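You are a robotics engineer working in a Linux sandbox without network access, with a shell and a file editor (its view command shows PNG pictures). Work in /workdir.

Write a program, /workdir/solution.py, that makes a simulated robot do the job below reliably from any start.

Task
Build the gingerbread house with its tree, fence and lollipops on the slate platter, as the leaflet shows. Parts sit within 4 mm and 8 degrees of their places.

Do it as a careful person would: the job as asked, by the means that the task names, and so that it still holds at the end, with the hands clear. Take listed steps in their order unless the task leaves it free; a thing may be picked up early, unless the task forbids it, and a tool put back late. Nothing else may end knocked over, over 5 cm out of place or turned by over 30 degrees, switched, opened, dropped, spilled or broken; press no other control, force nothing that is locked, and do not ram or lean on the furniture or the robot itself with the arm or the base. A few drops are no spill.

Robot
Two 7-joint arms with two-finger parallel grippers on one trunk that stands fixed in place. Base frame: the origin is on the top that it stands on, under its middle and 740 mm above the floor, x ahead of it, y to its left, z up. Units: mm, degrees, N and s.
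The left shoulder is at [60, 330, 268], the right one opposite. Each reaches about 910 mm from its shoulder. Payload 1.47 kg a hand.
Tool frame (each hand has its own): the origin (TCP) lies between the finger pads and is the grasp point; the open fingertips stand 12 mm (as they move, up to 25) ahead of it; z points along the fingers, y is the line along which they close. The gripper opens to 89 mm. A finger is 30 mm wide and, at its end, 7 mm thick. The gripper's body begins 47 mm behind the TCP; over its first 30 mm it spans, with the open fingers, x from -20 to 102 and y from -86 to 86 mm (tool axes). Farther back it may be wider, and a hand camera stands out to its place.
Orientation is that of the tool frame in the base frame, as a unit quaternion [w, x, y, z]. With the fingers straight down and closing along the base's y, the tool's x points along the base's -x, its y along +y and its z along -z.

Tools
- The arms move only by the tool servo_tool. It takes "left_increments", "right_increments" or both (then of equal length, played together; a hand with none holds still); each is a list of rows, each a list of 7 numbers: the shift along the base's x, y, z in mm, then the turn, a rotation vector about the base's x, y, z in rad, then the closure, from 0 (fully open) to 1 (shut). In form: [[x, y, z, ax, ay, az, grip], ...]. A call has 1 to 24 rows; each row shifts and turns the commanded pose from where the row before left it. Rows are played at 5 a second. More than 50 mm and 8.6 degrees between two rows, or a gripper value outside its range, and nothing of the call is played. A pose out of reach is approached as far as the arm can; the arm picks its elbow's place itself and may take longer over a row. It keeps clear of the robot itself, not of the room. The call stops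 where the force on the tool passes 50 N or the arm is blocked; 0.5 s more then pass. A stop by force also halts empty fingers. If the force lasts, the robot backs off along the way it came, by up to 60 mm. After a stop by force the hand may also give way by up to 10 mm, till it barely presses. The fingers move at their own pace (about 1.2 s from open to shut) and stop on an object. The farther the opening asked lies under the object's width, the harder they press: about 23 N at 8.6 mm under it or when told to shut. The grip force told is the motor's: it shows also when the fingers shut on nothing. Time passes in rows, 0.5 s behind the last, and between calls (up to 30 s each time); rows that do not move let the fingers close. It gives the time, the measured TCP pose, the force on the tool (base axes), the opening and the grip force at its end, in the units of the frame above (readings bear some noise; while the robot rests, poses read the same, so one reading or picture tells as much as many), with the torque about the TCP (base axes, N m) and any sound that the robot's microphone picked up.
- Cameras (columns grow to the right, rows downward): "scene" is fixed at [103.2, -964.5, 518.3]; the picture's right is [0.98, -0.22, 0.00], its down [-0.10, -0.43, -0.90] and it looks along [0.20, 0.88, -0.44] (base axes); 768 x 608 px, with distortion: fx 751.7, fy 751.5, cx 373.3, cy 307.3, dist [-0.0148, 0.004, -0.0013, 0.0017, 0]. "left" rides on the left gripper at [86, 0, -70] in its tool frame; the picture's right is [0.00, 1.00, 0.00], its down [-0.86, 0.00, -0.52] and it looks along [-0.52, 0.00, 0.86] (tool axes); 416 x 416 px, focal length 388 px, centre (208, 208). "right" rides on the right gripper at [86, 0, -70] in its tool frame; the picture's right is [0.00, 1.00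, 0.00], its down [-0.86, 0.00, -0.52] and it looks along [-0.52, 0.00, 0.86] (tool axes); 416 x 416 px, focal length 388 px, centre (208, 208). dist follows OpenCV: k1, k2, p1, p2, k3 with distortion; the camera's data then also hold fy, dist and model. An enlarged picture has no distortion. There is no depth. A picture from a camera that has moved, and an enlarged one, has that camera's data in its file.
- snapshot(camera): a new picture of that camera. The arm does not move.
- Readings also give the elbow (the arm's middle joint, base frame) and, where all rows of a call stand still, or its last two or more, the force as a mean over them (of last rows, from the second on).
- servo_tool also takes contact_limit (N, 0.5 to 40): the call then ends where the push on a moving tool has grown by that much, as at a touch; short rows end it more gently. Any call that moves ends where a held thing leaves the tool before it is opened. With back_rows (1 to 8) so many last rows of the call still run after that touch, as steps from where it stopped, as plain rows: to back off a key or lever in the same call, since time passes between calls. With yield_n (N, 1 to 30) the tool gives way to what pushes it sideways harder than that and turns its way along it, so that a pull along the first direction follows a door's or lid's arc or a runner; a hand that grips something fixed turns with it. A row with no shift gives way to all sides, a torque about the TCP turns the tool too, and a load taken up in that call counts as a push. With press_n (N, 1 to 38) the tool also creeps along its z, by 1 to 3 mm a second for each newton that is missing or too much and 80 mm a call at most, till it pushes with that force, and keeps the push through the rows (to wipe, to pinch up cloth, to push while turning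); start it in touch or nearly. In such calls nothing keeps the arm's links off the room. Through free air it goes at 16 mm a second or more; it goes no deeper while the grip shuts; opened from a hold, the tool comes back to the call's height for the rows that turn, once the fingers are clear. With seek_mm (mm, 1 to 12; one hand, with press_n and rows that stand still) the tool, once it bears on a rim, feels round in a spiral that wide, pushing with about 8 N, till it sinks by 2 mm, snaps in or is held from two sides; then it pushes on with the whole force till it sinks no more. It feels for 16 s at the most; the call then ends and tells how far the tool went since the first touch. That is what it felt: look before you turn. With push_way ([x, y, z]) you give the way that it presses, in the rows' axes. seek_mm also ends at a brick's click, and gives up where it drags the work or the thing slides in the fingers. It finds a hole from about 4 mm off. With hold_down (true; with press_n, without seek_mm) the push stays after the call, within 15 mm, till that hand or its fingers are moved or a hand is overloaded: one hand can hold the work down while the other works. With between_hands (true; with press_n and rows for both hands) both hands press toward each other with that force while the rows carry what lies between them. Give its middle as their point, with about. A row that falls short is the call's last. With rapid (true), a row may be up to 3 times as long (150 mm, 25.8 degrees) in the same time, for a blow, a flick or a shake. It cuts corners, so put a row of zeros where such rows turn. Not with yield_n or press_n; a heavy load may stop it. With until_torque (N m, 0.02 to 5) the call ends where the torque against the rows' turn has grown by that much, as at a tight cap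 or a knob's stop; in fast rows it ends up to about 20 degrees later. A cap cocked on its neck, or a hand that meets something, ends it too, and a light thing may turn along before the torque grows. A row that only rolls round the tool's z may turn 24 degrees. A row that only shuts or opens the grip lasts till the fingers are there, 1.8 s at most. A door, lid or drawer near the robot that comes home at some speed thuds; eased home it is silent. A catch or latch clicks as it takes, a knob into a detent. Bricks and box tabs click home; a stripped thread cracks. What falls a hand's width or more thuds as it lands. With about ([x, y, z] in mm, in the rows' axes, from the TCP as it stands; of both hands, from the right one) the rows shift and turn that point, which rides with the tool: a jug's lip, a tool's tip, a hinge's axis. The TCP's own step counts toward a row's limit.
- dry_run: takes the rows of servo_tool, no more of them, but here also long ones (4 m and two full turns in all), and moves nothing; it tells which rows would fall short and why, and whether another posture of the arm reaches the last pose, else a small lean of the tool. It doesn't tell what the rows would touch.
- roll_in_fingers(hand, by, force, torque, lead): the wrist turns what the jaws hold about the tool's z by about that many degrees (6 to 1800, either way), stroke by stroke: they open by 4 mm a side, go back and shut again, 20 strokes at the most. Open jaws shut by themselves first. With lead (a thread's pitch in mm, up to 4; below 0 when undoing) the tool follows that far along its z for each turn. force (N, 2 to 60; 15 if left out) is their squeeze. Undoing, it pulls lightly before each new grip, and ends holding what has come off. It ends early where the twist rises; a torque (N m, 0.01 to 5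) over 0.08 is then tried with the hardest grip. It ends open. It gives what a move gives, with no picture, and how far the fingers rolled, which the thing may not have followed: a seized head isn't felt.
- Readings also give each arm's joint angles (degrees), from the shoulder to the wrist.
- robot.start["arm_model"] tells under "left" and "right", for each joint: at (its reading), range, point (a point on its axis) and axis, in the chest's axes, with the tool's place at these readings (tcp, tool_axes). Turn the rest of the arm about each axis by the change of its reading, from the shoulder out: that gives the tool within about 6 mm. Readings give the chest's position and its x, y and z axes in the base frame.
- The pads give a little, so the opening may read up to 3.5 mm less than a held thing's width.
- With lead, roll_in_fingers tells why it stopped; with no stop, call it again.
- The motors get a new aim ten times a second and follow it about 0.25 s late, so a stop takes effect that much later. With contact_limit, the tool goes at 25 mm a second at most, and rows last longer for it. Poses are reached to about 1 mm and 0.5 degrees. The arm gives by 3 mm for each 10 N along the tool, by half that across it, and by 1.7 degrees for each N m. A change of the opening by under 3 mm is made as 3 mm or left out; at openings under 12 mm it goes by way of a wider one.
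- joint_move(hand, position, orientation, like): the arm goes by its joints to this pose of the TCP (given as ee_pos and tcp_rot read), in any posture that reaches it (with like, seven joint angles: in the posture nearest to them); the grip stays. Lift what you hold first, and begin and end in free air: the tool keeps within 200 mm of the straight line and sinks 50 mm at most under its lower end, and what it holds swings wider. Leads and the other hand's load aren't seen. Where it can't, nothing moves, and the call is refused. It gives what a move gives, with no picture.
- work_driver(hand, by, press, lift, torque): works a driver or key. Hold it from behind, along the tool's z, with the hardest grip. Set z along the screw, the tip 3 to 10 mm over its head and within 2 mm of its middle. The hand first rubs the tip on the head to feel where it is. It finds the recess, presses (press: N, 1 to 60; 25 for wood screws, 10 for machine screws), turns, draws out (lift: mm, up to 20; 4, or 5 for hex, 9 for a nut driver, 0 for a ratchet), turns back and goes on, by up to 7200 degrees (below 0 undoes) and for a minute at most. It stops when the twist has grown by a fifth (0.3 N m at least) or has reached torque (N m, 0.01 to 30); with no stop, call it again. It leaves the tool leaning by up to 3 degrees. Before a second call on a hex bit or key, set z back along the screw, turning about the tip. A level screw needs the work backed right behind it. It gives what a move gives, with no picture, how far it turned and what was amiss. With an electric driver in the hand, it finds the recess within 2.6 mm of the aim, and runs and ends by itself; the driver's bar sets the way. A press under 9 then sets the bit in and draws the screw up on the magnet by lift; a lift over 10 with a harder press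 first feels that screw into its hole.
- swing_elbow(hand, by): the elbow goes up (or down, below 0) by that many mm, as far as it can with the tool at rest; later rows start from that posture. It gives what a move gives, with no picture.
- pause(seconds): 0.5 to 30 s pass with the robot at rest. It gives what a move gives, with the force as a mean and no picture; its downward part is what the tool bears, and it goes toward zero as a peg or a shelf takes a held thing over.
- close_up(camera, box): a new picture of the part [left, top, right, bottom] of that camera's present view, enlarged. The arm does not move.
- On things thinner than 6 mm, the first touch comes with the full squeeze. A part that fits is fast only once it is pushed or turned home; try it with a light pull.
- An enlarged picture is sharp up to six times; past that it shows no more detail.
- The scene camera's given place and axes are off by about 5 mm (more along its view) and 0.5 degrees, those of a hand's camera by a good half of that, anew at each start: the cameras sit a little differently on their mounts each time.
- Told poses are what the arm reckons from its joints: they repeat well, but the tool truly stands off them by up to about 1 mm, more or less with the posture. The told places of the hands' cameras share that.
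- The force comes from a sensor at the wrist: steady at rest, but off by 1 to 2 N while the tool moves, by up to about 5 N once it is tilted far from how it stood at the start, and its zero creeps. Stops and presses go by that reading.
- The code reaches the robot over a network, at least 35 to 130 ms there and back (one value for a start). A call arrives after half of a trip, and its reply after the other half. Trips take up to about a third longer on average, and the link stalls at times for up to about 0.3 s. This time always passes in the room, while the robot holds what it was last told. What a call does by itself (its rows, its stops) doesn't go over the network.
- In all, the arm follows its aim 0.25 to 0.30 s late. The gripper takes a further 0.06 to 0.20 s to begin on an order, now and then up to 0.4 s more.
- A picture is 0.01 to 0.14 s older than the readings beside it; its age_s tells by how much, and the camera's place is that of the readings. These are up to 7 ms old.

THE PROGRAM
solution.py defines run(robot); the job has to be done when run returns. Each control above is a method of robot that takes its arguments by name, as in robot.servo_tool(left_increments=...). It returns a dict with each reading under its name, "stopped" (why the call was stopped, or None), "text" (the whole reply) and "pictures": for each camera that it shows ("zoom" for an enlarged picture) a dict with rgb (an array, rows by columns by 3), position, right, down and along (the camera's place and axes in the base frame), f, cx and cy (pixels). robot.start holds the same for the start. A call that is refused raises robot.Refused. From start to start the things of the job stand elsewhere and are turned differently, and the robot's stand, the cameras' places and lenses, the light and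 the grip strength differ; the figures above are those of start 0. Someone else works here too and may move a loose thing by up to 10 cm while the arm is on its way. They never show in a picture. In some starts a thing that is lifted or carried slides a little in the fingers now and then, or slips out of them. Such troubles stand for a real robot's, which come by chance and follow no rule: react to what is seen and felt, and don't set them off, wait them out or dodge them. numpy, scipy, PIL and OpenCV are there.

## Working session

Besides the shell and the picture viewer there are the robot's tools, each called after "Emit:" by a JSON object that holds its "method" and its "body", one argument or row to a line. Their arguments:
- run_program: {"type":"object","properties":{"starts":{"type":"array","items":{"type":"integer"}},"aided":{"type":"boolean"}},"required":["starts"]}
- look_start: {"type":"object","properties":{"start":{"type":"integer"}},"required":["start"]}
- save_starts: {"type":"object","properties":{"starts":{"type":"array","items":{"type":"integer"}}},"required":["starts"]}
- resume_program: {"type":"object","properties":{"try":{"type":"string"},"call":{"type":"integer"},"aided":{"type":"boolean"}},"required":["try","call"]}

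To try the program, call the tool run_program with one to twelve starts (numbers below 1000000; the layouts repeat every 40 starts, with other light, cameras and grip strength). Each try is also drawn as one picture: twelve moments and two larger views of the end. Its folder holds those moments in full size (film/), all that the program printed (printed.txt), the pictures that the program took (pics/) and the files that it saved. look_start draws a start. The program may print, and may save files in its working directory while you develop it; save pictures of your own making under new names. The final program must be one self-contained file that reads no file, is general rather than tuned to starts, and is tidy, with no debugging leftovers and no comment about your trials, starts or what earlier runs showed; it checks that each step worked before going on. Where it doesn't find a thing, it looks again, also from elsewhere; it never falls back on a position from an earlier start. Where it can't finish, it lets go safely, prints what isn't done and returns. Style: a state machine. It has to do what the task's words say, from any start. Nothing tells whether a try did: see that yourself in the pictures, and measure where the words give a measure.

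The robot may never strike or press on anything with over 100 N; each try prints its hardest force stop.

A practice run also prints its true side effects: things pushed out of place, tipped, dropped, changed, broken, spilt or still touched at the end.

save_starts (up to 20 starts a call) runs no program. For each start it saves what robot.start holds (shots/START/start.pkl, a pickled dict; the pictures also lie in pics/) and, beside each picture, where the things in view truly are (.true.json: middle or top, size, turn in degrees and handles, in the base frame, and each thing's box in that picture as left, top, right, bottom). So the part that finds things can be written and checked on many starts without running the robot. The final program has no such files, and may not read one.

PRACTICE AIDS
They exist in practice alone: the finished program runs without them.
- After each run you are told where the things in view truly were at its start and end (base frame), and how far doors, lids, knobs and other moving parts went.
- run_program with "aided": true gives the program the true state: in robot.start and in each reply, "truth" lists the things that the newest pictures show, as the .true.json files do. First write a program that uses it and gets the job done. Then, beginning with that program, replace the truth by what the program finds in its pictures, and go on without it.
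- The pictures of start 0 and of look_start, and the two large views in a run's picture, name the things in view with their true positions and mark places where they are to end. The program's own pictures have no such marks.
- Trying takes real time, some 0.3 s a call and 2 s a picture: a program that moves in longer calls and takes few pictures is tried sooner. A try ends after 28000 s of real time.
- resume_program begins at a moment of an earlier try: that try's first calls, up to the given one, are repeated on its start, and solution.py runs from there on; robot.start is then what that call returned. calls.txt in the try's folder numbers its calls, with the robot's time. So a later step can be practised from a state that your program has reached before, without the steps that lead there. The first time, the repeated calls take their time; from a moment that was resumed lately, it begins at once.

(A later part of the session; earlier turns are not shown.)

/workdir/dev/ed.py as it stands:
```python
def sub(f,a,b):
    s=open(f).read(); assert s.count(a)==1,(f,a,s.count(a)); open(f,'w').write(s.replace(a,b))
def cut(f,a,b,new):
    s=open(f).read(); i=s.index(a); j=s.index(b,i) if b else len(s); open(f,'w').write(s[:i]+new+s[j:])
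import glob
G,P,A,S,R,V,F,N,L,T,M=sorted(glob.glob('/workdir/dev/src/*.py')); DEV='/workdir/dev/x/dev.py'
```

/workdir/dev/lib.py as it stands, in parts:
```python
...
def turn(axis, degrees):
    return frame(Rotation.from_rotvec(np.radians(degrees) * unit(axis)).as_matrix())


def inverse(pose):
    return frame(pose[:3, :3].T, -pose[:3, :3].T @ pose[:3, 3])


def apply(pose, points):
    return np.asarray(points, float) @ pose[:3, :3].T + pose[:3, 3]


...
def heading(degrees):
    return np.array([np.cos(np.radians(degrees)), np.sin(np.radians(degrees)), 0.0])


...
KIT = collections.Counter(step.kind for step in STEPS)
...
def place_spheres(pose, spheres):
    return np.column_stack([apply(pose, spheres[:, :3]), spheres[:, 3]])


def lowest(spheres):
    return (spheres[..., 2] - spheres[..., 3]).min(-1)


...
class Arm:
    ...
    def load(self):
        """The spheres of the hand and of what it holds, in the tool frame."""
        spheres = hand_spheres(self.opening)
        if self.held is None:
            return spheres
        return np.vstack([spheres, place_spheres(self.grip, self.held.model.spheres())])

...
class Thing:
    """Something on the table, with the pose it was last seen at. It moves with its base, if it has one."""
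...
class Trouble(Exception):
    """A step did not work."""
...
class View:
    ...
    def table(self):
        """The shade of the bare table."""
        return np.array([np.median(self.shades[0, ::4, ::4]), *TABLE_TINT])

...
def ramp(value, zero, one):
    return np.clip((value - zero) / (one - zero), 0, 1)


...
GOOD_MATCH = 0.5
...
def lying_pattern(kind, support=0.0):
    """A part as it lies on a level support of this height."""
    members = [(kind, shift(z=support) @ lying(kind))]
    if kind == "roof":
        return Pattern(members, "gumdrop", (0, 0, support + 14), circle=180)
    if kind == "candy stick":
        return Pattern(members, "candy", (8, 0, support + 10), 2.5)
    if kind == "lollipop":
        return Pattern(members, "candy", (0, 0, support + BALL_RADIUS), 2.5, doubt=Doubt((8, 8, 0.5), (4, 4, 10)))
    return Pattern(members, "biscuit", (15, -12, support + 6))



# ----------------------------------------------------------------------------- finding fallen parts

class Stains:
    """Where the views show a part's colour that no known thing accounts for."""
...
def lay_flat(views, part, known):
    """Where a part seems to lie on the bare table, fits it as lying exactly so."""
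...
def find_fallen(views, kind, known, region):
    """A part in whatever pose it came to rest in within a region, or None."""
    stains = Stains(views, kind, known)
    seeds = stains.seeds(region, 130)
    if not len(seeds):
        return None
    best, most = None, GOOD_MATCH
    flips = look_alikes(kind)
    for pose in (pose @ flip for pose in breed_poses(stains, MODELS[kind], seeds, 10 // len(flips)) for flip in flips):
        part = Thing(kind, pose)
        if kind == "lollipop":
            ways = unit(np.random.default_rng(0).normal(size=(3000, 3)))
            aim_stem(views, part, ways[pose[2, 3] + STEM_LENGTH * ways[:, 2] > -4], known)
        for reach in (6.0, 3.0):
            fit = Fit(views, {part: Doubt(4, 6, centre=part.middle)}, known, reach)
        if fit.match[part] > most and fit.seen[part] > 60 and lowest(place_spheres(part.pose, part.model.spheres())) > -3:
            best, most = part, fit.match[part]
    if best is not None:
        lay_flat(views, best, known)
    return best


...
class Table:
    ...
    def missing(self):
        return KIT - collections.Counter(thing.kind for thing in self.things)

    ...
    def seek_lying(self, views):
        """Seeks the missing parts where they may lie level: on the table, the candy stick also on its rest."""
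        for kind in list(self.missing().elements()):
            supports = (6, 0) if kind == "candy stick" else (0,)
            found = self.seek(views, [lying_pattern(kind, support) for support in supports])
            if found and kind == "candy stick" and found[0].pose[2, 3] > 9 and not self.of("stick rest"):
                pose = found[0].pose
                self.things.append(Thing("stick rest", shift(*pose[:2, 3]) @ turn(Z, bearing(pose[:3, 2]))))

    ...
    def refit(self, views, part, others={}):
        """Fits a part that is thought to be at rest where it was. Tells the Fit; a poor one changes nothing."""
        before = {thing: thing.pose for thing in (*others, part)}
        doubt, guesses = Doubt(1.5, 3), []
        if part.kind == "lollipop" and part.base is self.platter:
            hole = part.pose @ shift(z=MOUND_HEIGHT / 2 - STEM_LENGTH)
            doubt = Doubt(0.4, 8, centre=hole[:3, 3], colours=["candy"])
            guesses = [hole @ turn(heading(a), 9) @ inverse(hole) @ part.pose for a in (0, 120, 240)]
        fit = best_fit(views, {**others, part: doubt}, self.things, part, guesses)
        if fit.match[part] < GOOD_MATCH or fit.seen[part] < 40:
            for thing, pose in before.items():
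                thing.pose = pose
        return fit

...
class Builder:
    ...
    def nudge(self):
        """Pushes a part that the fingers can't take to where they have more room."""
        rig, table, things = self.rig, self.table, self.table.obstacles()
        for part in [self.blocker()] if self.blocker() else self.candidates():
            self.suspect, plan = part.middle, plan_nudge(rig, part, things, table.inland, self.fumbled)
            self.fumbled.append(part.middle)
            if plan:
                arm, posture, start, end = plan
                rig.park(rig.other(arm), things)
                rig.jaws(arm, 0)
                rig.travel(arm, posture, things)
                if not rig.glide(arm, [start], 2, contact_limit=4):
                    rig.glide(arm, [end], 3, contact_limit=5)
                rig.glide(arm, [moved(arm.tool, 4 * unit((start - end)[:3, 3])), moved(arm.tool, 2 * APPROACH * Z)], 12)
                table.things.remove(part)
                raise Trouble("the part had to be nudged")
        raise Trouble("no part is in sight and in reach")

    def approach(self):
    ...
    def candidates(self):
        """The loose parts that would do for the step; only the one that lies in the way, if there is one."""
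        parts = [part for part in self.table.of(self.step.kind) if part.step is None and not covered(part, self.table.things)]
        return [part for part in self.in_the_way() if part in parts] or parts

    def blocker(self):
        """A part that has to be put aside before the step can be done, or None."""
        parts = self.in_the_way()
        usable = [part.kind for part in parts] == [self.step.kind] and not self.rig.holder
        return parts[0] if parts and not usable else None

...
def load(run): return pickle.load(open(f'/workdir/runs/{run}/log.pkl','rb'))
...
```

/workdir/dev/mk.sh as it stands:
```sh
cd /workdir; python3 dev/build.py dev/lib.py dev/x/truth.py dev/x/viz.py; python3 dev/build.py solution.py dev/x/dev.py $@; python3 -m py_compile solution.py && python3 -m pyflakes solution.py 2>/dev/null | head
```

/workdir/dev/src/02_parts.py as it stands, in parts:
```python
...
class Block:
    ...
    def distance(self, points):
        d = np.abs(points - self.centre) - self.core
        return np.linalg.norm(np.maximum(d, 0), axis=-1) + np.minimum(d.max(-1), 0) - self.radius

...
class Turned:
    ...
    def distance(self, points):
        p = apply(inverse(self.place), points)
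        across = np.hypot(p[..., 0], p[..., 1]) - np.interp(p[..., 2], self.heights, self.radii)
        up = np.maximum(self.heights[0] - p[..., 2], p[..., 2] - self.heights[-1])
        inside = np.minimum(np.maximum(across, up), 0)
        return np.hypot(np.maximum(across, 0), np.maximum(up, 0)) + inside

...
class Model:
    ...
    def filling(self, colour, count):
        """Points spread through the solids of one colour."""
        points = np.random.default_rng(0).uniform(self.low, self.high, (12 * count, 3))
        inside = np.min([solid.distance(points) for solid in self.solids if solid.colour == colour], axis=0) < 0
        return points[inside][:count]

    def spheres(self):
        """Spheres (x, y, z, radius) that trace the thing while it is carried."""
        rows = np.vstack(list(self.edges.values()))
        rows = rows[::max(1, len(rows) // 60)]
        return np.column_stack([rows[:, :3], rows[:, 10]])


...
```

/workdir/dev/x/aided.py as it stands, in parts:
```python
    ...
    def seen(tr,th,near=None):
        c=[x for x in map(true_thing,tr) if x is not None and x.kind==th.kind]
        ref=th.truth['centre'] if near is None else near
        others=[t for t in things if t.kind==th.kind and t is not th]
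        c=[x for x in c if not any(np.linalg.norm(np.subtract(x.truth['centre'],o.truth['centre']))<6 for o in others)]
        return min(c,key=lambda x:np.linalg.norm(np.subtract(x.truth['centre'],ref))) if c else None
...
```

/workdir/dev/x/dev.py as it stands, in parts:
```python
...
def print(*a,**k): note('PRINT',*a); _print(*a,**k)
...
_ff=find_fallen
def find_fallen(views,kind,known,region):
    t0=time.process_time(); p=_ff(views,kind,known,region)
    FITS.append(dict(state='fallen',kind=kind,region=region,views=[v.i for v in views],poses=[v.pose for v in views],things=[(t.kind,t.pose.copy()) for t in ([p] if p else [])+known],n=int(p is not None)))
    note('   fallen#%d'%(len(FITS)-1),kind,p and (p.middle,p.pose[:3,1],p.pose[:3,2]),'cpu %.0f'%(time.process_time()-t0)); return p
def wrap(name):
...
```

```bash
cd /workdir/dev; cat src/09_plan.py; cat t66.py; cat t50.py; cat t31.py | head -40
```

```text
# ----------------------------------------------------------------------------- grasps

APPROACH = 70.0
STANDOFF = 15.0
NUDGE = 45.0


class Grasp:
    """A pose of the shut tool in a part's frame, the part's width between the fingers and how much less they are asked for."""

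    def __init__(self, tool, width, cost=0.0, clearance=12.0, bite=1.9):
        self.tool, self.width, self.cost, self.bite = tool, width, cost, bite
        self.opening = min(width + clearance, FULL_OPENING)


def pinch(tips, width):
    """The tool pose whose fingertips' middle has the given pose."""
    return tips @ shift(z=-tip_reach(width))


def grasps(thing):
    """The usual ways to take a part so that it can be put in its place."""
    if thing.kind == "roof":
        return [Grasp(pinch(turn(Y, a) @ shift(y=4.5 + abs(lean) / 3.9) @ turn(X, 90) @ turn(Y, lean), 16), 16,
                      0.1 * (a % 90 > 0) + abs(lean) / 8, 16)
                for a in range(0, 360, 30) for lean in (0, -12, 12, -22, 22)]
    if thing.kind == "candy stick":
        return [Grasp(pinch(turn(Y, 90) @ shift(z=3.0 - abs(lean) / 8) @ turn(Y, lean) @ turn(X, roll) @ flip, 12), 12,
                      abs(lean) / 12 + abs(roll) / 8)
                for lean in (0, -20, 20) for roll in (0, -10, 10) for flip in FLIPS]
    if thing.kind == "lollipop":
        found = []
        sides = likenesses(thing.kind)[::3] if thing.pose[2, 2] > 0.5 else [np.eye(4)]
        for side, lean, flip in itertools.product(sides, (0, 22, 30, 38, 46), FLIPS):
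            tips = side @ turn(Y, 100 + lean) @ shift(lean / 4.6, 0, 6.0 - lean / 30)
            found.append(Grasp(pinch(tips @ flip, 19), 2 * BALL_RADIUS, (lean / 46) ** 2, 15))
        return found
    return face_grasps(thing, [0], [0], (22, 17, 14))


def face_grasps(thing, leans=range(-45, 46, 15), offsets=range(-42, 43, 14), depths=(22, 16)):
    """Grasps by a biscuit's faces, from above it or leaning in its plane, beside its middle by the offsets."""
    body, found = thing.model.filling("biscuit", 1500), []
    area = np.prod((thing.model.high - thing.model.low)[::2]) / len(body)
    for lean, offset, depth in itertools.product(leans, offsets, depths):
        way = shift(z=thing.model.high[2] / 2) @ turn(Y, 180 + lean) @ shift(offset)
        across, _, along = apply(inverse(way), body).T
        along = along[np.abs(across) < 15]
        if len(along) and (along < along.min() + depth).sum() * area > 140:
            cost = (22 - depth) / 12 + abs(lean) / 30 + abs(offset) / 25
            found += [Grasp(pinch(way @ shift(z=along.min() + depth) @ flip, 6), 6, cost) for flip in FLIPS]
    return found


def edge_grasps(thing):
    """Grasps by opposite edges of a biscuit, from the face that is up."""
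    corners = np.insert(thing.model.solids[0].outline, 1, 0, axis=1)
    rim = np.vstack([[a, *along_line(a, b, 1.0)] for a, b in zip(corners, np.roll(corners, -1, axis=0))])
    middle, found = thing.model.filling("biscuit", 500).mean(0) * Z, []
    for angle, offset in itertools.product(range(0, 360, 18), range(-60, 61, 6)):
        way = shift(*middle) @ turn(Y, angle) @ turn(X, np.copysign(90, thing.pose[2, 1])) @ shift(offset)
        across, along, _ = apply(inverse(way), rim).T
        between, beside = np.abs(across) < 14.5, np.abs(across) < 17.5
        if between.sum() < 20:
            continue
        low, high = along[between].min(), along[between].max()
        touches = [across[between & (np.abs(along - end) < 0.4)] for end in (low, high)]
        first, last = max(map(min, touches)), min(map(max, touches))
        steepness = max(low - along[beside].min(), along[beside].max() - high)
        if 20 < high - low < 78 and last - first > -3 and steepness < 1.4:
            lever = max(first + offset, -last - offset, 0)
            for depth in (6.0, 2.2, 1.0):
                tips = way @ shift(0, (low + high) / 2, depth)
                cost = lever / 15 + ramp(last - first, 12, 0) + ramp(depth, 3, 1)
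                found.append(Grasp(pinch(tips, high - low), high - low, cost, 10, 4.5))
    return found


def loose_grasps(thing):
    """The ways to take a part that is only to be handed over or laid down elsewhere."""
    found = []
    if "biscuit" in thing.model.edges:
        return edge_grasps(thing) + face_grasps(thing, range(0, 360, 30), depths=[16])
    if thing.kind == "lollipop":
        leans = [(0, 0), (0, 9), (15, 3.3), (15, 9), (30, 6.5), (30, 9.5), (42, 9.5), (55, 9.5)]
        for azimuth, (lean, offset), side, roll in itertools.product(range(0, 360, 15), leans, (-1, 1), (0, -12, 12, -21, 21)):
            tips = shift(*thing.pose[:3, 3]) @ turn(Z, azimuth) @ turn(Y, 180 + side * lean) @ turn(X, roll) \
                @ shift(side * offset, 0, 6.0 - lean / 30 - abs(roll) / 7)
            cost = abs(dot(tips[:3, 1], thing.pose[:3, 2])) + offset / 10 + abs(roll) / 8
            found.append(Grasp(inverse(thing.pose) @ pinch(tips, 19), 2 * BALL_RADIUS, cost, 10 - abs(roll) / 7))
        for grip, lean, depth, flip in itertools.product((24, 17, 11), (0, -15), (3.5, 1.5, 0), FLIPS):
            tips = z_along(thing.pose[:3, 2] * (X + Y), apply(thing.pose, (grip - STEM_LENGTH) * Z)) @ turn(Y, 90 + lean)
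            found.append(Grasp(inverse(thing.pose) @ pinch(tips @ shift(15, 0, depth + 1) @ flip, 4.5), 4.5, 4 - grip / 12 - depth / 4, 6))
        return found
    if thing.kind == "candy stick":
        for end, lean, roll, flip in itertools.product((-56, 56), (0, -25, 25), (0, -22, 22, -34, 34), FLIPS):
            tips = turn(Y, 90) @ shift(x=end * 47 / 56) @ turn(X, roll) @ turn(Y, lean) @ shift(end * 9 / 56, 0, 3.0) @ flip
            found.append(Grasp(pinch(tips, 12), 12, 2 + abs(lean) / 20 + abs(roll) / 20, 8))
    return grasps(thing) + found


def likenesses(kind):
    """The turns that leave a part as it is."""
    if kind == "roof":
        return [np.eye(4), turn(Y, 180)]
    if kind == "candy stick":
        return [turn(Z, roll) @ turn(X, flip) for roll in (0, -25, 25) for flip in (0, 180)]
    return [turn(Z, a) for a in range(0, 360, 20 if kind == "lollipop" else 180)]


def misfit(thing, goal):
    """By how many mm and degrees a part is off a goal."""
    if thing.kind == "lollipop":
        return gap(thing.pose, goal)[0], angle_between(thing.pose[:3, 2], goal[:3, 2])
    distance = np.linalg.norm(thing.middle - Thing(thing.kind, goal).middle)
    if thing.kind == "candy stick":
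        return distance, min(angle_between(thing.pose[:3, 2], s * goal[:3, 2]) for s in (-1, 1))
    return distance, min(gap(thing.pose, goal @ likeness)[1] for likeness in likenesses(thing.kind))


def in_place(part, goal, strict=False):
    """A lollipop is judged by its ball, which tells its lean better than the thin stem does."""
    distance, angle = misfit(part, goal)
    reach, lean = (4.6, 12) if part.kind == "lollipop" else (4.0, 7)
    return distance < (3.3 if strict else reach) and angle < lean


# ----------------------------------------------------------------------------- plans

MEETING_SPOTS = np.array(list(itertools.product((200, 260, 330, 400), (-240, -160, -80, 0, 80), (80, 120, 180))), float)


class Landing:
    """A pose on a base (or on the table) to which a part is let down from a height."""

    def __init__(self, kind, pose, height, base=None, cost=0.0):
        self.ghost, self.height, self.cost = Thing(kind, pose, base), height, cost

    @property
    def way(self):
        """Straight down; a roof panel comes a little aslant, between the ridge and the gables' hooks."""
        return -unit(self.ghost.pose[:3, 1] + 2 * Z) if self.ghost.kind == "roof" and self.ghost.base else -Z

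    def above(self, height):
        return moved(self.ghost.pose, -height * self.way)


class Transfer:
    """One arm's plan to take a part and let it down at a landing, or to hold it up for the next Transfer."""

    def __init__(self, cost, arm, part, grasp, landing, pick_posture, place_posture, then=None):
        self.cost, self.arm, self.part, self.grasp, self.landing = cost, arm, part, grasp, landing
        self.pick_posture, self.place_posture, self.then = pick_posture, place_posture, then


def lean_cost(tool):
    lean = angle_between(tool[:3, 2], -Z)
    return (lean / 50) ** 2 if lean < 70 else np.inf


def plan_pick(rig, arm, part, grasp, things):
    """The cost of taking a part and the posture to begin at, or None. After two fumbles, a nudge is due."""
    if rig.holder and rig.holder.held is part:
        return (0.0, None) if arm.held is part else None
    tool, known = part.pose @ grasp.tool, [thing for thing in things if thing.kind != "clutter"]
    reach = part.fumbles % 3 < 2 and plan_reach(arm, [tool @ shift(z=-APPROACH), tool], grasp.opening, known,
                                                rig.other_volume(arm, True))
    if not reach:
        return None
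    hand = place_spheres(tool, hand_spheres(grasp.opening))
    room = min((thing.distance(hand[:, :3]) - hand[:, 3]).min() for thing in things)
    return reach[0] + (0.4 + 2 * part.fumbles) * ramp(room, 6, 0) + 3 * ramp(room, 2, -10), reach[1]


def plan_place(rig, arm, grasp, landing, things):
    """The cost of letting a part down and the posture to begin at, or None."""
    tools = [landing.above(height) @ grasp.tool for height in (landing.height + STANDOFF, 0)]
    return plan_reach(arm, tools, grasp.width + 8, things, rig.other_volume(arm, True))


def plan_transfer(rig, part, options, landings, things):
    """The cheapest Transfer of a part, with one of the grasps, to one of the landings; or None."""
    rest = [t for t in things if t is not part]
    best, limit = None, np.inf
    for grasp, arm in itertools.product(sorted(options, key=lambda g: g.cost), rig.arms.values()):
        costs = [grasp.cost + landing.cost + lean_cost(landing.ghost.pose @ grasp.tool) for landing in landings]
        pick = min(costs, default=np.inf) < limit and plan_pick(rig, arm, part, grasp, things)
        for landing, cost in zip(landings, costs):
            place = pick and cost + pick[0] < limit and plan_place(rig, arm, grasp, landing, rest)
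            if place and cost + pick[0] + place[0] < limit:
                best = Transfer(cost + pick[0] + place[0], arm, part, grasp, landing, pick[1], place[1])
                limit = best.cost - 0.05
    return best


def plan_relay(rig, part, options, spots, landings, things):
    """The cheapest Transfer of a part to a spot on the table from which it can go to a landing; or None."""
    rest, stops = [t for t in things if t is not part], []
    for spot, degrees in itertools.product(spots, range(0, 360, 60)):
        pose = shift(*spot) @ turn(Z, degrees) @ lying(part.kind)
        ghost = Thing(part.kind, pose)
        onward = plan_transfer(rig, ghost, grasps(ghost), landings, rest + [ghost])
        if onward:
            stops.append((onward.cost, pose))
    rolls = likenesses(part.kind) if part.kind == "candy stick" else [np.eye(4)]
    stops = [Landing(part.kind, pose @ roll, 12, cost=cost)
             for cost, pose in sorted(stops, key=lambda stop: stop[0])[:12] for roll in rolls]
    return plan_transfer(rig, part, options, stops, things)


def plan_rest(rig, part, options, spots, things):
    """A Transfer, with one of the grasps, that puts a part on the table just as it hangs from the hand; or None."""
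    for grasp in sorted(options, key=lambda g: g.cost):
        hanging = POINTING_DOWN @ inverse(grasp.tool)
        low = min(lowest(place_spheres(hanging, part.model.spheres())),
                  lowest(place_spheres(POINTING_DOWN, hand_spheres(grasp.width + 8))) - 1)
        stops = [Landing(part.kind, shift(*spot, -low) @ turn(Z, degrees) @ hanging, 12)
                 for spot, degrees in itertools.product(spots, range(0, 360, 60))]
        plan = plan_transfer(rig, part, [grasp], stops, things)
        if plan:
            return plan
    return None


def present_grasp(arm):
    return Grasp(inverse(arm.grip), arm.opening + 0.4)


def hands_gap(given, taken):
    """The least gap between two hands at a part while one comes and the other goes, and while either is away."""
    giver, taker = (np.array([place_spheres(grasp.tool @ shift(z=-back), hand_spheres(grasp.opening))
                              for back in (0, 15, 35, APPROACH)]) for grasp in (given, taken))
    gaps = np.array([sphere_gap(taker, giver[0]), sphere_gap(giver, taker[0])])
    return gaps.min(), gaps[:, -1].min()


def plan_meeting(rig, giver, part, given, taken, things):
    """The part's pose and the giver's and the taker's posture for a hand-over in the air, low over bare table; or None."""
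    taker, options = rig.other(giver), []
    between = z_along(given.tool[:3, 2] - taken.tool[:3, 2], (given.tool + taken.tool)[:3, 3] / 2)
    for spot, degrees, roll in itertools.product(MEETING_SPOTS, (0, -30, 30), range(0, 360, 30)):
        pose = z_along(heading(bearing(taker.shoulder - giver.shoulder) + degrees), spot) @ turn(Z, roll) @ inverse(between)
        rising = max((pose @ grasp.tool)[2, 2] for grasp in (given, taken))
        if rising < 0.2:
            options.append((spot[2] / 60 + 4 * rising + abs(degrees) / 60 + np.linalg.norm(spot - part.middle) / 300, pose))
    below = np.array([(*pose[:2, 3], 35) for _, pose in options])
    costs = [cost for cost, _ in options] + 3 * ramp(np.min([thing.distance(below) for thing in things], axis=0), 90, 20)
    for _, pose in (options[i] for i in np.argsort(costs)):
        if room_gap(place_spheres(pose, part.model.spheres()), things).min() > 25:
            give, take = ([pose @ grasp.tool @ shift(z=-APPROACH), pose @ grasp.tool] for grasp in (given, taken))
            if min(hand_slack(tools[0], 40, things)[1] for tools in (give, take)) > 15:
                offer = plan_reach(giver, give[::-1], given.opening, things, rig.other_volume(giver, True))
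                fetch = offer and plan_reach(taker, take, taken.opening, things, giver.volume(posture=offer[1]))
                if fetch and offer[0] + fetch[0] < 6:
                    return pose, offer[1], fetch[1]
    return None


def plan_handover(rig, part, options, landings, things):
    """The cheapest Transfer of a biscuit, with one of the grasps, to the other hand and so to a landing; or None."""
    rest, pairs = [t for t in things if t is not part], []
    for giver in rig.arms.values():
        taker = rig.other(giver)
        picks = [(grasp, plan_pick(rig, giver, part, grasp, things)) for grasp in options]
        picks = sorted([(grasp.cost + pick[0], grasp, pick[1]) for grasp, pick in picks if pick], key=lambda p: p[0])
        for taken in (grasps(part) if part.kind == "roof" else face_grasps(part, depths=[20])) if picks else []:
            fitting = []
            for cost, given, posture in picks[:40]:
                near, apart = hands_gap(given, taken)
                if near > 8 and apart > 46:
                    fitting.append((cost + 2 * ramp(near, 25, 8), given, posture))
            places = [(plan_place(rig, taker, taken, landing, rest), landing) for landing in landings if fitting]
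            for (place, landing), (cost, given, posture) in itertools.product(places, fitting):
                if place:
                    onward = Transfer(taken.cost + place[0], taker, part, taken, landing, None, place[1])
                    pairs.append(Transfer(cost + onward.cost, giver, part, given, None, posture, None, onward))
    for plan in sorted(pairs, key=lambda pair: pair.cost)[:12]:
        meeting = plan_meeting(rig, plan.arm, part, plan.grasp, plan.then.grasp, rest)
        if meeting:
            pose, plan.place_posture, plan.then.pick_posture = meeting
            plan.landing = Landing(part.kind, pose, 0)
            return plan
    return None


def plan_nudge(rig, part, things, inland, former):
    """An arm, its first posture and the ends of a level push by shut fingers that gives a part more room; or None.

    The part is to ram nothing, nor to get nearer to the table's edge (inland tells how far a point is from that).
    It should get away from the robot's columns, and not return to its former places.
    """
    rest, options = [t for t in things if t is not part], []
    spheres, fingers = place_spheres(part.pose, part.model.spheres()), hand_spheres(0)[:FINGER_SPHERES]
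    columns = np.array([thing.pose[:3, 3] for thing in rest if thing.kind in ("trunk", "arm foot")])
    for degrees in bearing(np.cross(Z, part.pose[:3, 1])) + np.arange(0, 360, 15):
        way = heading(degrees)
        places = part.middle + np.outer((0, NUDGE), way)
        rooms = room_gap(spheres + np.outer(np.linspace(0, NUDGE, 16), (*way, 0))[:, None] + (0, 0, 1, 0), rest)
        if rooms[1:].min() < min(rooms[0].min(), 0) - 2 or inland(places[1]) < min(inland(places[0]), 10):
            continue
        remoteness = ramp(np.linalg.norm(places[:, None] - columns, axis=-1), 100, 230).sum(1)
        gain = np.diff(np.minimum(rooms[[0, -1]], 30).mean(1) + 30 * remoteness)[0]
        gain -= sum(8 * ramp(np.linalg.norm(places[1] - place), 35, 15) for place in former)
        for aside, height, lean, yaw in itertools.product((0, -9, 9, -18, 18), (2.8, 11, 20), (0, 25), range(0, 360, 90)):
            tips = shift(*part.middle[:2]) @ turn(Z, degrees) @ shift(y=aside) @ turn(Y, lean) @ turn(Z, yaw)
            tool = pinch(tips @ POINTING_DOWN, 0)
            tool = moved(tool, (lowest(spheres) + height + lean / 25 - lowest(place_spheres(tool, fingers))) * Z)
            backs = np.arange(90, 0, -3)
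            gaps = part.distance(apply(tool, fingers[:, :3]) - backs[:, None, None] * way) - fingers[:, 3]
            if gaps.min() < -1.5:
                back = backs[np.argmax(gaps.min(1) < 0)]
                cost = abs(aside) / 10 + height / 20 + lean / 15 - gain / 2
                options.append((cost, [moved(tool, (d - back) * way) for d in (-10, NUDGE)]))
    for _, (start, end) in sorted(options, key=lambda option: option[0]):
        if min(hand_slack(start, 0, things)) > 1.2 + min(part.fumbles, 4) / 4:
            plans = [(plan_reach(arm, [moved(start, APPROACH * Z), start, end], 0, rest, rig.other_volume(arm, True)), arm)
                     for arm in rig.arms.values()]
            if any(plan for plan, _ in plans):
                (_, posture), arm = min((pair for pair in plans if pair[0]), key=lambda pair: pair[0][0])
                return arm, posture, start, end
    return None
from t50 import *
D=load('048_start57'); B,D,part=fallen_state('048_start57',85); T=B.table; rig=B.rig
F=D['fits'][85]; views=[mkview(D,i,rig) for i in F['views']]
for v in views: v.pose=v.told@v.arm.correction
known=[t for t in T.things if t is not part]
old=Thing('pointed tree',[p for k,p,s in D['log'][116]['things'] if k=='pointed tree'][0])
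for g in (0,11,-11):
    t=Thing('pointed tree',old.pose@turn(X,g)); f=Fit(views,{t:Doubt(1.5,3)},known); print('pointed lean',g,f.match[t],f.seen[t],t.middle)
    if g==0 or f.match[t]>bm: bm,bt=f.match[t],t
for kn,name in ((known,'without'),(known+[bt],'with')):
    for kind in ('forked tree','pointed tree'):
        t=Thing(kind,part.pose)
        for reach in (6,3): f=Fit(views,{t:Doubt(4,6,centre=t.middle)},kn,reach)
        print(name,kind,f.match[t],f.seen[t],t.middle)
    p=find_fallen(views,'forked tree',kn,F['region']); print('  found',p and p.middle)
F=D['fits'][89]; python=0
from t31 import *
np.set_printoptions(precision=2,suppress=True,linewidth=200)
def last_state(run,call):
    D=load(run); return max(i for i,l in enumerate(D['log']) if l['call']<=call)
def state_after(run,call):
    """Builder with the things as known just after the given call (next picture's list)."""
    D=load(run); i=min(i for i,l in enumerate(D['log']) if l['call']>call)
    return from_log(run,i)
def fallen_state(run,fit):
    D=load(run); F=D['fits'][fit]; B,D=from_log(run,F['views'][-1]); T=B.table
    old=T.things; T.things=[Thing(k,p) for k,p in F['things']]
    B.review()
    return B,D,T.things[0]
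if __name__=='__main__':
  for run,fit in [('044_start21',114),('044_start21',119),('044_start21',149),('044_start14',16)]:
    B,D,part=fallen_state(run,fit); rig,T=B.rig,B.table; things=T.obstacles(); step=B.step
    print(run,fit,part.kind,part.middle,step.name)
    opts=edge_grasps(part); print(' edge grasps',len(opts))
    landings=[Landing(step.kind,B.goal(step)@l,step.height,T.platter) for l in likenesses(step.kind)]
    rest=[t for t in things if t is not part]
    for giver in rig.arms.values():
        taker=rig.other(giver)
        picks=[g for g in opts if plan_pick(rig,giver,part,g,things)]
        tk=face_grasps(part,depths=[20])
        fit_=[(t,g) for t in tk for g in picks if hands_gap(g,t)[0]>8 and hands_gap(g,t)[1]>46]
        pl=[t for t in tk if any(plan_place(rig,taker,t,l,rest) for l in landings)]
        print('  giver',giver.side,'picks',len(picks),'taken',len(tk),'fitting',len(fit_),'placeable',len(pl),'both',len([1 for t,g in fit_ if t in pl]))
from lib import *
import lib,time
def from_log(run,i):
    D=load(run)
    class R: start=D['start']
    B=Builder(R); l=D['log'][i]; T=B.table; T.things=[Thing(k,p) for k,p,s in l['things']]; T.unseen=[]; T.clutter=clutter_from(l['clutter'])
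    for t,(k,p,s) in zip(T.things,l['things']):
        t.step=next((x for x in STEPS if x.name==s),None)
    for k,a in B.rig.arms.items(): a.floor=66; a.joints=l['joints'][k]; a.tool=l['tools'][k]; a.opening=l['openings'][k]; a.correction=l['corr'][k]; a.cast=l['cast'][k]; a.calibrated=True
    B.step=next((x for x in STEPS if l['name'].endswith(x.name)),None)
    return B,D
if __name__=='__main__':
    np.set_printoptions(precision=2,suppress=True,linewidth=200)
    B,D=from_log('036_start2',82); T=B.table; rig=B.rig; things=T.obstacles()
    part=[t for t in T.of('roof') if not t.step][0]; print(part.pose)
    for i in (64,74,78,82,86): print(i,[(s,np.round(misfit(Thing(k,p),B.goal(next(x for x in STEPS if x.name=='left wall'))),1)) for k,p,s in D['log'][i]['things'] if k=='wall'])
    opts=loose_grasps(part); print(len(opts),len(edge_grasps(part)))
    for g in edge_grasps(part):
        tool=part.pose@g.tool
        print(round(g.cost,2),round(g.width),tool[:3,3],np.round(hand_slack(tool,g.opening,things),1),[bool(plan_pick(rig,a,part,g,things)) for a in rig.arms.values()])
```

```bash
cd /workdir/dev; sed -n 95,245p src/07_fit.py
```

```text
        self.axes, self.centre, self.colours = axes, centre, colours
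        self.spread = np.concatenate([np.broadcast_to(shifts, 3), np.radians(np.broadcast_to(turns, 3))])

    def effect(self, points, normals, centre):
        return np.hstack([normals @ self.axes, np.cross(points - centre, normals) @ self.axes])


RESTING = Doubt((8, 8, 0.2), (0.1, 0.1, 6))
FREE = Doubt(8, 12)
ARM_PLAY = Doubt(0.6, 0.1)
NO_PLAY = Doubt(0.01, 0.01)
MOUNT_PLAY = Doubt(2.5, 0.35)
GOOD_MATCH = 0.5
SURE_MATCH = 0.7


class Fit:
    """Moves the doubted things till their outlines meet the edges in the views.

    match: for each, the share of its open outline that met an edge; seen: that outline's point count.
    With calibrate, the cameras' mounts are corrected too.
    """

    def __init__(self, views, doubts, things, reach=6.0, play=ARM_PLAY, calibrate=False):
        self.views, self.doubts, self.play = views, doubts, play
        self.things = [*doubts, *(t for t in things if t not in doubts)]
        self.mounts = {view.arm: view.arm.correction for view in views}
        self.anchors = {thing: (thing.pose, thing.pose[:3, 3] if doubt.centre is None else doubt.centre)
                        for thing, doubt in doubts.items()}
        unknowns = {**doubts, **dict.fromkeys(views, play),
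                    **dict.fromkeys(self.mounts, MOUNT_PLAY if calibrate else NO_PLAY)}
        self.slots = {key: slice(6 * i, 6 * i + 6) for i, key in enumerate(unknowns)}
        self.prior = np.concatenate([doubt.spread for doubt in unknowns.values()]) ** -2.0
        self.change = np.zeros(len(self.prior))
        self.update()
        for span in (reach, reach, 0.6 * reach, 0.4 * reach, 1.5, 1.5):
            self.improve(max(span, 1.5))
        for view in views:
            if calibrate:
                view.arm.correction, view.arm.calibrated = self.mount(view.arm), True
            view.pose = view.told @ view.arm.correction

    def mount(self, arm):
        return self.mounts[arm] @ displaced(np.eye(4), np.zeros(3), np.eye(3), self.change[self.slots[arm]])

    def update(self):
        for thing, (pose, centre) in self.anchors.items():
            thing.pose = displaced(pose, centre, self.doubts[thing].axes, self.change[self.slots[thing]])
        for view in self.views:
            pose = view.told @ self.mount(view.arm)
            view.pose = displaced(pose, pose[:3, 3], np.eye(3), self.change[self.slots[view]])

    def improve(self, reach):
        """One round: finds the edges near the outlines and solves for the changes, robustly."""
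        found = [(np.zeros((0, len(self.prior))), *np.zeros((4, 0)))]
        for view, (number, thing) in itertools.product(self.views, enumerate(self.doubts)):
            for colour in self.doubts[thing].colours or thing.model.edges:
                points, normals = open_outline(view, thing, colour, self.things)
                if len(points):
                    offsets, sureness, pixel = edge_offsets(view, colour, points, normals, reach)
                    eye, effect = view.pose[:3, 3], np.zeros((len(points), len(self.prior)))
                    effect[:, self.slots[thing]] = self.doubts[thing].effect(points, normals, self.anchors[thing][1])
                    effect[:, self.slots[view]] = -self.play.effect(points, normals, eye)
                    effect[:, self.slots[view.arm]] = -Doubt(1, 1, view.pose[:3, :3]).effect(points, normals, eye)
                    found.append((effect, offsets, sureness, np.full(len(points), 0.35 + 0.4 * pixel),
                                  np.full(len(points), number)))
        effect, offsets, sureness, noise, owner = map(np.concatenate, zip(*found))
        step = np.zeros(len(self.prior))
        for tolerance in np.array([1.0, 0.5, 0.3, 0.2]) * reach:
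            misses = (offsets - effect @ step) / np.maximum(noise, tolerance)
            weighted = effect.T * (sureness / (1 + misses ** 2) ** 2 / (2 * noise) ** 2)
            information = weighted @ effect + np.diag(self.prior)
            step = np.linalg.solve(information, weighted @ offsets - self.prior * self.change)
        self.change += step
        self.update()
        met = (sureness > 0.2) & (np.abs(offsets - effect @ step) < 1.5 * noise)
        self.seen = {thing: int((owner == i).sum()) for i, thing in enumerate(self.doubts)}
        self.match = {thing: met[owner == i].sum() / (self.seen[thing] + 3) for i, thing in enumerate(self.doubts)}
        self.poses = {thing: thing.pose for thing in self.doubts}


def best_fit(views, doubts, things, part, guesses):
    """Fits the doubted things with the part as it is thought to be, turned over, or as guessed; the best fit stays."""
    def merit(fit):
        return (fit.match[part] - 0.3) * fit.seen[part]

    before, best = {thing: thing.pose for thing in doubts}, None
    likely = [part.pose @ flip for flip in look_alikes(part.kind)] if part.upset else [part.pose]
    for count, guess in enumerate(likely + guesses, 1):
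        for thing, pose in {**before, part: guess}.items():
            thing.pose = pose
        fit = Fit(views, doubts, things)
        if best is None or merit(fit) > merit(best) + 3 + 0.15 * abs(merit(best)):
            best = fit
        if best.match[part] > SURE_MATCH and count >= len(likely):
            break
    for thing, pose in best.poses.items():
        thing.pose = pose
    return best


def stem_signs(view, points, across):
    """How much the view looks like a lollipop's stem at points: plain, with an edge on either flank."""
    _, red, yellow = shades(view.colours(points), view.arm.cast)
    flanks = []
    for side in (-1, 1):
        inner, outer = (shades(view.colours(points + side * out * across)) for out in (1.75, 2.75))
        flanks.append(ramp(np.linalg.norm((inner - outer).T * (1, 2, 2), axis=-1).T, 0.1, 0.5))
    return ramp(np.abs(red) + np.abs(yellow), 1.15, 0.85) * np.minimum(*flanks) - 0.15


def aim_stem(views, lollipop, ways, things, trust=0.0):
    """Turns a lollipop about its ball till its stem lies the likeliest of the ways.

    Tells how many mm more of the stem the views show that way than any clearly different way.
    The way that it lay before is credited with trust mm.
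    """
    ball, others = lollipop.pose[:3, 3], [thing for thing in things if thing is not lollipop]
    stems = ball + ways[:, None] * np.arange(BALL_RADIUS + 2, STEM_LENGTH - 1)[:, None]
    stem = -lollipop.pose[:3, 2]
    shown = trust * ramp(angle_between(ways, stem), 9, 3)
    for view in views:
        eye = view.pose[:3, 3]
        across = np.cross(ways, unit(eye - ball))
        screens = np.vstack([view.robot, (*ball, BALL_RADIUS)])
        clear = ~hidden(eye, stems.reshape(-1, 3), others + view.fingers, screens).reshape(len(ways), -1)
        signs = clear * view.frames(view.project(stems)) * stem_signs(view, stems, unit(across)[:, None])
        shown += np.linalg.norm(across, axis=1) * signs.sum(1)
    alike = angle_between(ways, ways[np.argmax(shown)]) < 8
    best = unit((alike * np.exp(shown - shown.max())) @ ways)
    lollipop.pose = frame(turn(np.cross(stem, best), angle_between(stem, best))[:3, :3] @ lollipop.pose[:3, :3], ball)
    return shown.max() - shown[~alike].max(initial=0)


def fit_held(views, arm, doubts, things, trust=0.0):
    """Fits what a hand holds, which may have slid and swung between the pads. Tells whether that is sure."""
    part, pads = arm.held, arm.pads()
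    axes, centre = pads[:3, :3], pads[:3, 3]
    slips = [shift(z=7), shift(-7), shift(7)]
    if part.kind == "lollipop":
        doubt = Doubt((3, 1, 4), 0.01, axes, colours=["candy"])
    else:
        doubt = Doubt((3, 1, 4), (2, 5, 3), axes, centre)
        swings = [turn(Y, side * swing) for swing in (10, 20, 32, 45, 60) for side in (-1, 1)]
        slips = swings[:2] + slips + swings[2:]
    fit = best_fit(views, {**doubts, part: doubt}, things, part, [pads @ slip @ inverse(pads) @ part.pose for slip in slips])
    if min(fit.match.values()) < GOOD_MATCH or part.kind != "lollipop":
        return min(fit.match.values()) >= GOOD_MATCH
    ways = [axes @ turn(Y, swing)[:3, :3] @ unit(side * Y - arm.grip[:3, 2])
            for swing in range(-45, 46) for side in np.linspace(-0.06, 0.06, 7)]
    return aim_stem(views, part, np.array(ways), things, trust) > 6
```

```bash
cd /workdir/dev; rm -rf src_bak9; cp -r src src_bak9; cat > e90.py <<'EOF'
from ed import *
sub(T,'''            guesses = [hole @ turn(heading(a), 9) @ inverse(hole) @ part.pose for a in (0, 120, 240)]
''','''            guesses = [hole @ turn(heading(a), 9) @ inverse(hole) @ part.pose for a in (0, 120, 240)]
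        elif "biscuit" in part.model.edges:
            guesses = [part.pose @ turn(X, lean) for lean in (-11, 11)]
''')
sub(T,'''        for kind in list(self.missing().elements()):
            self.things += filter(None, [find_fallen(views, kind, self.things, (spot[:2] - 160, spot[:2] + 160))])
''','''        kinds = list(self.missing())
        while kinds:
            finds = [find_fallen(views, kind, self.things, (spot[:2] - 160, spot[:2] + 160)) for kind in kinds]
            self.things += filter(None, [max(finds, key=lambda found: found[0])[1]])
            kinds = [part.kind for _, part in finds if part and part.kind in self.missing()]
''')
sub(N,'''    """A part in whatever pose it came to rest in within a region, or None."""
    stains = Stains(views, kind, known)
    seeds = stains.seeds(region, 130)
    if not len(seeds):
        return None
    best, most = None, GOOD_MATCH
''','''    """The match and a part in whatever pose it came to rest in within a region; the part may be None."""
    stains = Stains(views, kind, known)
    seeds = stains.seeds(region, 130)
    most, best = GOOD_MATCH, None
    if not len(seeds):
        return most, best
''')
sub(N,'''        if fit.match[part] > most and fit.seen[part] > 60 and lowest(place_spheres(part.pose, part.model.spheres())) > -3:
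            best, most = part, fit.match[part]
    if best is not None:
        lay_flat(views, best, known)
    return best''','''        body = apply(part.pose, part.model.filling(stains.colour, 200))
        sunk = np.min([body[:, 2]] + [thing.distance(body) for thing in known], axis=0) < -1.5
        if fit.match[part] > most and fit.seen[part] > 60 and sunk.mean() < 0.05:
            most, best = fit.match[part], part
    if best is not None:
        lay_flat(views, best, known)
    return most, best''')
sub(N,'''"biscuit", (15, -12, support + 6))



#''','''"biscuit", (15, -12, support + 6))


#''')
sub(M,'''        for part in [self.blocker()] if self.blocker() else self.candidates():
''','''        parts = [self.blocker()] if self.blocker() else self.candidates()
        for part in parts:
''')
sub(M,'''        raise Trouble("no part is in sight and in reach")
''','''        table.things = [thing for thing in table.things if thing not in parts]
        raise Trouble("no part is in sight and in reach")
''')
sub(L,'(0.4 + 2 * part.fumbles) * ramp(room, 6, 0) + 3 * ramp(room, 2, -10)','(1 + 2 * part.fumbles) * ramp(room, 6, 0) + 4 * ramp(room, 3, -6)')
sub(DEV,'p=_ff(views,kind,known,region)','m,p=_ff(views,kind,known,region)')
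sub(DEV,"""'cpu %.0f'%(time.process_time()-t0)); return p""","""'m%.2f cpu %.0f'%(m,time.process_time()-t0)); return m,p""")
EOF
PYTHONPATH=. python3 e90.py; sh mk.sh; grep -n "def filling" -A12 src/02_parts.py; cat t34.py; cat t57.py; ls runs 2>/dev/null | head; ls /workdir/runs | tail -30
```

```text
149:    def filling(self, colour, count):
150-        """Points spread through the solids of one colour."""
151-        points = np.random.default_rng(0).uniform(self.low, self.high, (12 * count, 3))
152-        inside = np.min([solid.distance(points) for solid in self.solids if solid.colour == colour], axis=0) < 0
153-        return points[inside][:count]
154-
155-    def spheres(self):
156-        """Spheres (x, y, z, radius) that trace the thing while it is carried."""
157-        rows = np.vstack(list(self.edges.values()))
158-        rows = rows[::max(1, len(rows) // 60)]
159-        return np.column_stack([rows[:, :3], rows[:, 10]])
160-
161-
from lib import *
def case(run,k):
    D=load(run); f=D['fits'][k]; rig=mkrig(D)
    for s,a in rig.arms.items(): a.correction=D['log'][f['views'][-1]]['corr'][s]
    views=[mkview(D,i,rig) for i in f['views']]
    things=[Thing(kk,p) for kk,p in f['things']]
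    return D,f,views,things[f['n']:],things[:f['n']]
if __name__=='__main__':
  ims=[]
  for a in sys.argv[1:]:
    run,k=a.split(':'); D,f,views,known,_=case(run,int(k))
    st=Stains(views,f['kind'],known); seeds=st.seeds(f['region'],130); print(a,f['kind'],len(seeds))
    poses=breed_poses(st,MODELS[f['kind']],seeds,8) if len(seeds) else []
    ps=[Thing(f['kind'],p) for p in poses]
    for p in ps: 
        v=st.votes(apply(p.pose,p.model.filling(st.colour,200))).mean(); q=Thing(p.kind,p.pose)
        for reach in (6.0,3.0): fit=Fit(views,{q:Doubt(4,6,centre=q.middle)},known,reach)
        print('  ',p.middle,p.pose[:3,1],'%.2f'%v,'-> %.2f/%d'%(fit.match[q],fit.seen[q]),q.middle,q.pose[:3,1])
    for v,m in zip(views,st.maps):
        v.rgb=np.repeat((m[...,None]+1)*127,3,2); ims.append(draw(v,ps[:1],known,1))
  sheet(ims,4)
from t55 import *
import re
for run in sys.argv[1:]:
    D=load(run); old=[l.split() for l in open('/workdir/runs/%s/notes.txt'%run) if ' == ' in l]
    for o in old:
        call=int(o[0]); i=min(i for i,l in enumerate(D['log']) if l['call']>call)
        B,_=from_log(run,i)
        if not D['log'][i]['name'].startswith('approach'): continue
        new=describe(B); k=o.index('cost')
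        if new.split()[0]!=o[k-1] or abs(float(new.split()[2])-float(o[k+1]))>0.45: print(run,' '.join(o),'|',new)
043_start20
043_start26
043_start5
043_start7
043_start9
044_start11
044_start13
044_start14
044_start15
044_start17
044_start21
045_start14
046_start11
046_start14
046_start21
046_start23
046_start24
046_start25
047_start15
047_start17
047_start24
047_start25
047_start27
047_start28
048_start40
048_start41
048_start44
048_start57
048_start67
048_start68
```

```bash
cd /workdir/dev; cat > t67.py <<'EOF'
from t34 import *
import glob,os
np.set_printoptions(precision=1,suppress=True,linewidth=200)
def sunk(part,known):
    col="biscuit" if "biscuit" in part.model.edges else "candy"
    body=apply(part.pose,part.model.filling(col,200))
    return (np.min([body[:,2]]+[t.distance(body) for t in known],axis=0)<-1.5).mean(),len(body)
for run in sorted(os.path.basename(p) for p in glob.glob('/workdir/runs/04[3-8]*')):
    try: D=load(run)
    except Exception as e: continue
    for i in (30,len(D['log'])-1):
        if i>=len(D['log']): continue
        th=[Thing(k,p) for k,p,s in D['log'][i]['things']]
        bad=[(t.kind,sunk(t,[o for o in th if o is not t])) for t in th if t.kind in KIT]
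        bad=[b for b in bad if b[1][0]>0.0]
        if bad: print(run,i,bad)
    for k,f in enumerate(D['fits']):
        if f['state']=='fallen' and f['n']:
            th=[Thing(kk,p) for kk,p in f['things']]; s=sunk(th[0],th[1:])
            if s[0]>0: print(run,'fallen',k,f['kind'],s,th[0].middle)
EOF
python3 t67.py
```

```text
043_start12 30 [('candy stick', (np.float64(0.035), 200))]
043_start18 30 [('candy stick', (np.float64(0.035), 200))]
043_start19 30 [('candy stick', (np.float64(0.035), 200)), ('lollipop', (np.float64(0.24), 200))]
043_start20 30 [('candy stick', (np.float64(0.035), 200))]
043_start26 30 [('candy stick', (np.float64(0.035), 200))]
043_start5 30 [('candy stick', (np.float64(0.035), 200))]
043_start7 30 [('candy stick', (np.float64(0.035), 200))]
043_start9 30 [('candy stick', (np.float64(0.035), 200))]
044_start11 30 [('candy stick', (np.float64(0.045), 200))]
044_start11 109 [('roof', (np.float64(0.015), 200)), ('candy stick', (np.float64(0.03), 200))]
044_start13 30 [('candy stick', (np.float64(0.035), 200))]
044_start13 184 [('pointed tree', (np.float64(0.015), 200))]
044_start14 30 [('candy stick', (np.float64(0.03), 200))]
044_start14 69 [('candy stick', (np.float64(0.025), 200))]
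044_start15 30 [('candy stick', (np.float64(0.035), 200))]
044_start17 30 [('candy stick', (np.float64(0.035), 200)), ('lollipop', (np.float64(0.62), 200)), ('lollipop', (np.float64(0.605), 200))]
044_start17 199 [('pointed tree', (np.float64(0.015), 200)), ('roof', (np.float64(0.005), 200))]
044_start21 30 [('candy stick', (np.float64(0.025), 200))]
045_start14 16 [('candy stick', (np.float64(0.035), 200))]
046_start11 30 [('candy stick', (np.float64(0.045), 200))]
046_start14 30 [('candy stick', (np.float64(0.025), 200))]
046_start14 168 [('pointed tree', (np.float64(0.005), 200))]
046_start21 30 [('candy stick', (np.float64(0.03), 200))]
046_start23 30 [('candy stick', (np.float64(0.03), 200)), ('lollipop', (np.float64(0.14), 200))]
046_start23 217 [('pointed tree', (np.float64(0.015), 200))]
046_start24 30 [('wall', (np.float64(0.04), 200)), ('candy stick', (np.float64(0.04), 200)), ('wall', (np.float64(0.03), 200))]
046_start24 172 [('fence', (np.float64(0.005), 200)), ('candy stick', (np.float64(0.045), 200))]
046_start25 30 [('back gable', (np.float64(0.01), 200)), ('door gable', (np.float64(0.01), 200)), ('candy stick', (np.float64(0.11), 200))]
046_start25 fallen 30 door gable (np.float64(0.005), 200) [344.4 199.3  48.6]
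046_start25 fallen 96 forked tree (np.float64(0.015), 200) [ 374.6 -211.9   27.2]
046_start25 fallen 106 pointed tree (np.float64(0.005), 200) [ 298.6 -218.4   35.5]
047_start15 30 [('candy stick', (np.float64(0.035), 200))]
047_start17 30 [('candy stick', (np.float64(0.035), 200))]
047_start17 146 [('pointed tree', (np.float64(0.005), 200)), ('forked tree', (np.float64(0.015), 200)), ('fence', (np.float64(0.01), 200)), ('candy stick', (np.float64(0.095), 200))]
047_start24 30 [('candy stick', (np.float64(0.025), 200))]
047_start24 fallen 29 door gable (np.float64(0.015), 200) [408.2 174.5  48.3]
047_start25 30 [('candy stick', (np.float64(0.035), 200))]
047_start27 30 [('candy stick', (np.float64(0.03), 200))]
047_start28 30 [('candy stick', (np.float64(0.035), 200))]
048_start40 30 [('candy stick', (np.float64(0.035), 200))]
048_start41 30 [('candy stick', (np.float64(0.02), 200))]
048_start44 30 [('candy stick', (np.float64(0.035), 200))]
048_start57 30 [('candy stick', (np.float64(0.035), 200))]
048_start57 182 [('wall', (np.float64(0.005), 200)), ('door gable', (np.float64(0.005), 200)), ('forked tree', (np.float64(0.1), 200))]
048_start57 fallen 89 forked tree (np.float64(0.08), 200) [342.1 -48.9  28.3]
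048_start67 30 [('candy stick', (np.float64(0.03), 200))]
048_start68 30 [('candy stick', (np.float64(0.035), 200))]
048_start68 146 [('pointed tree', (np.float64(0.015), 200))]
```

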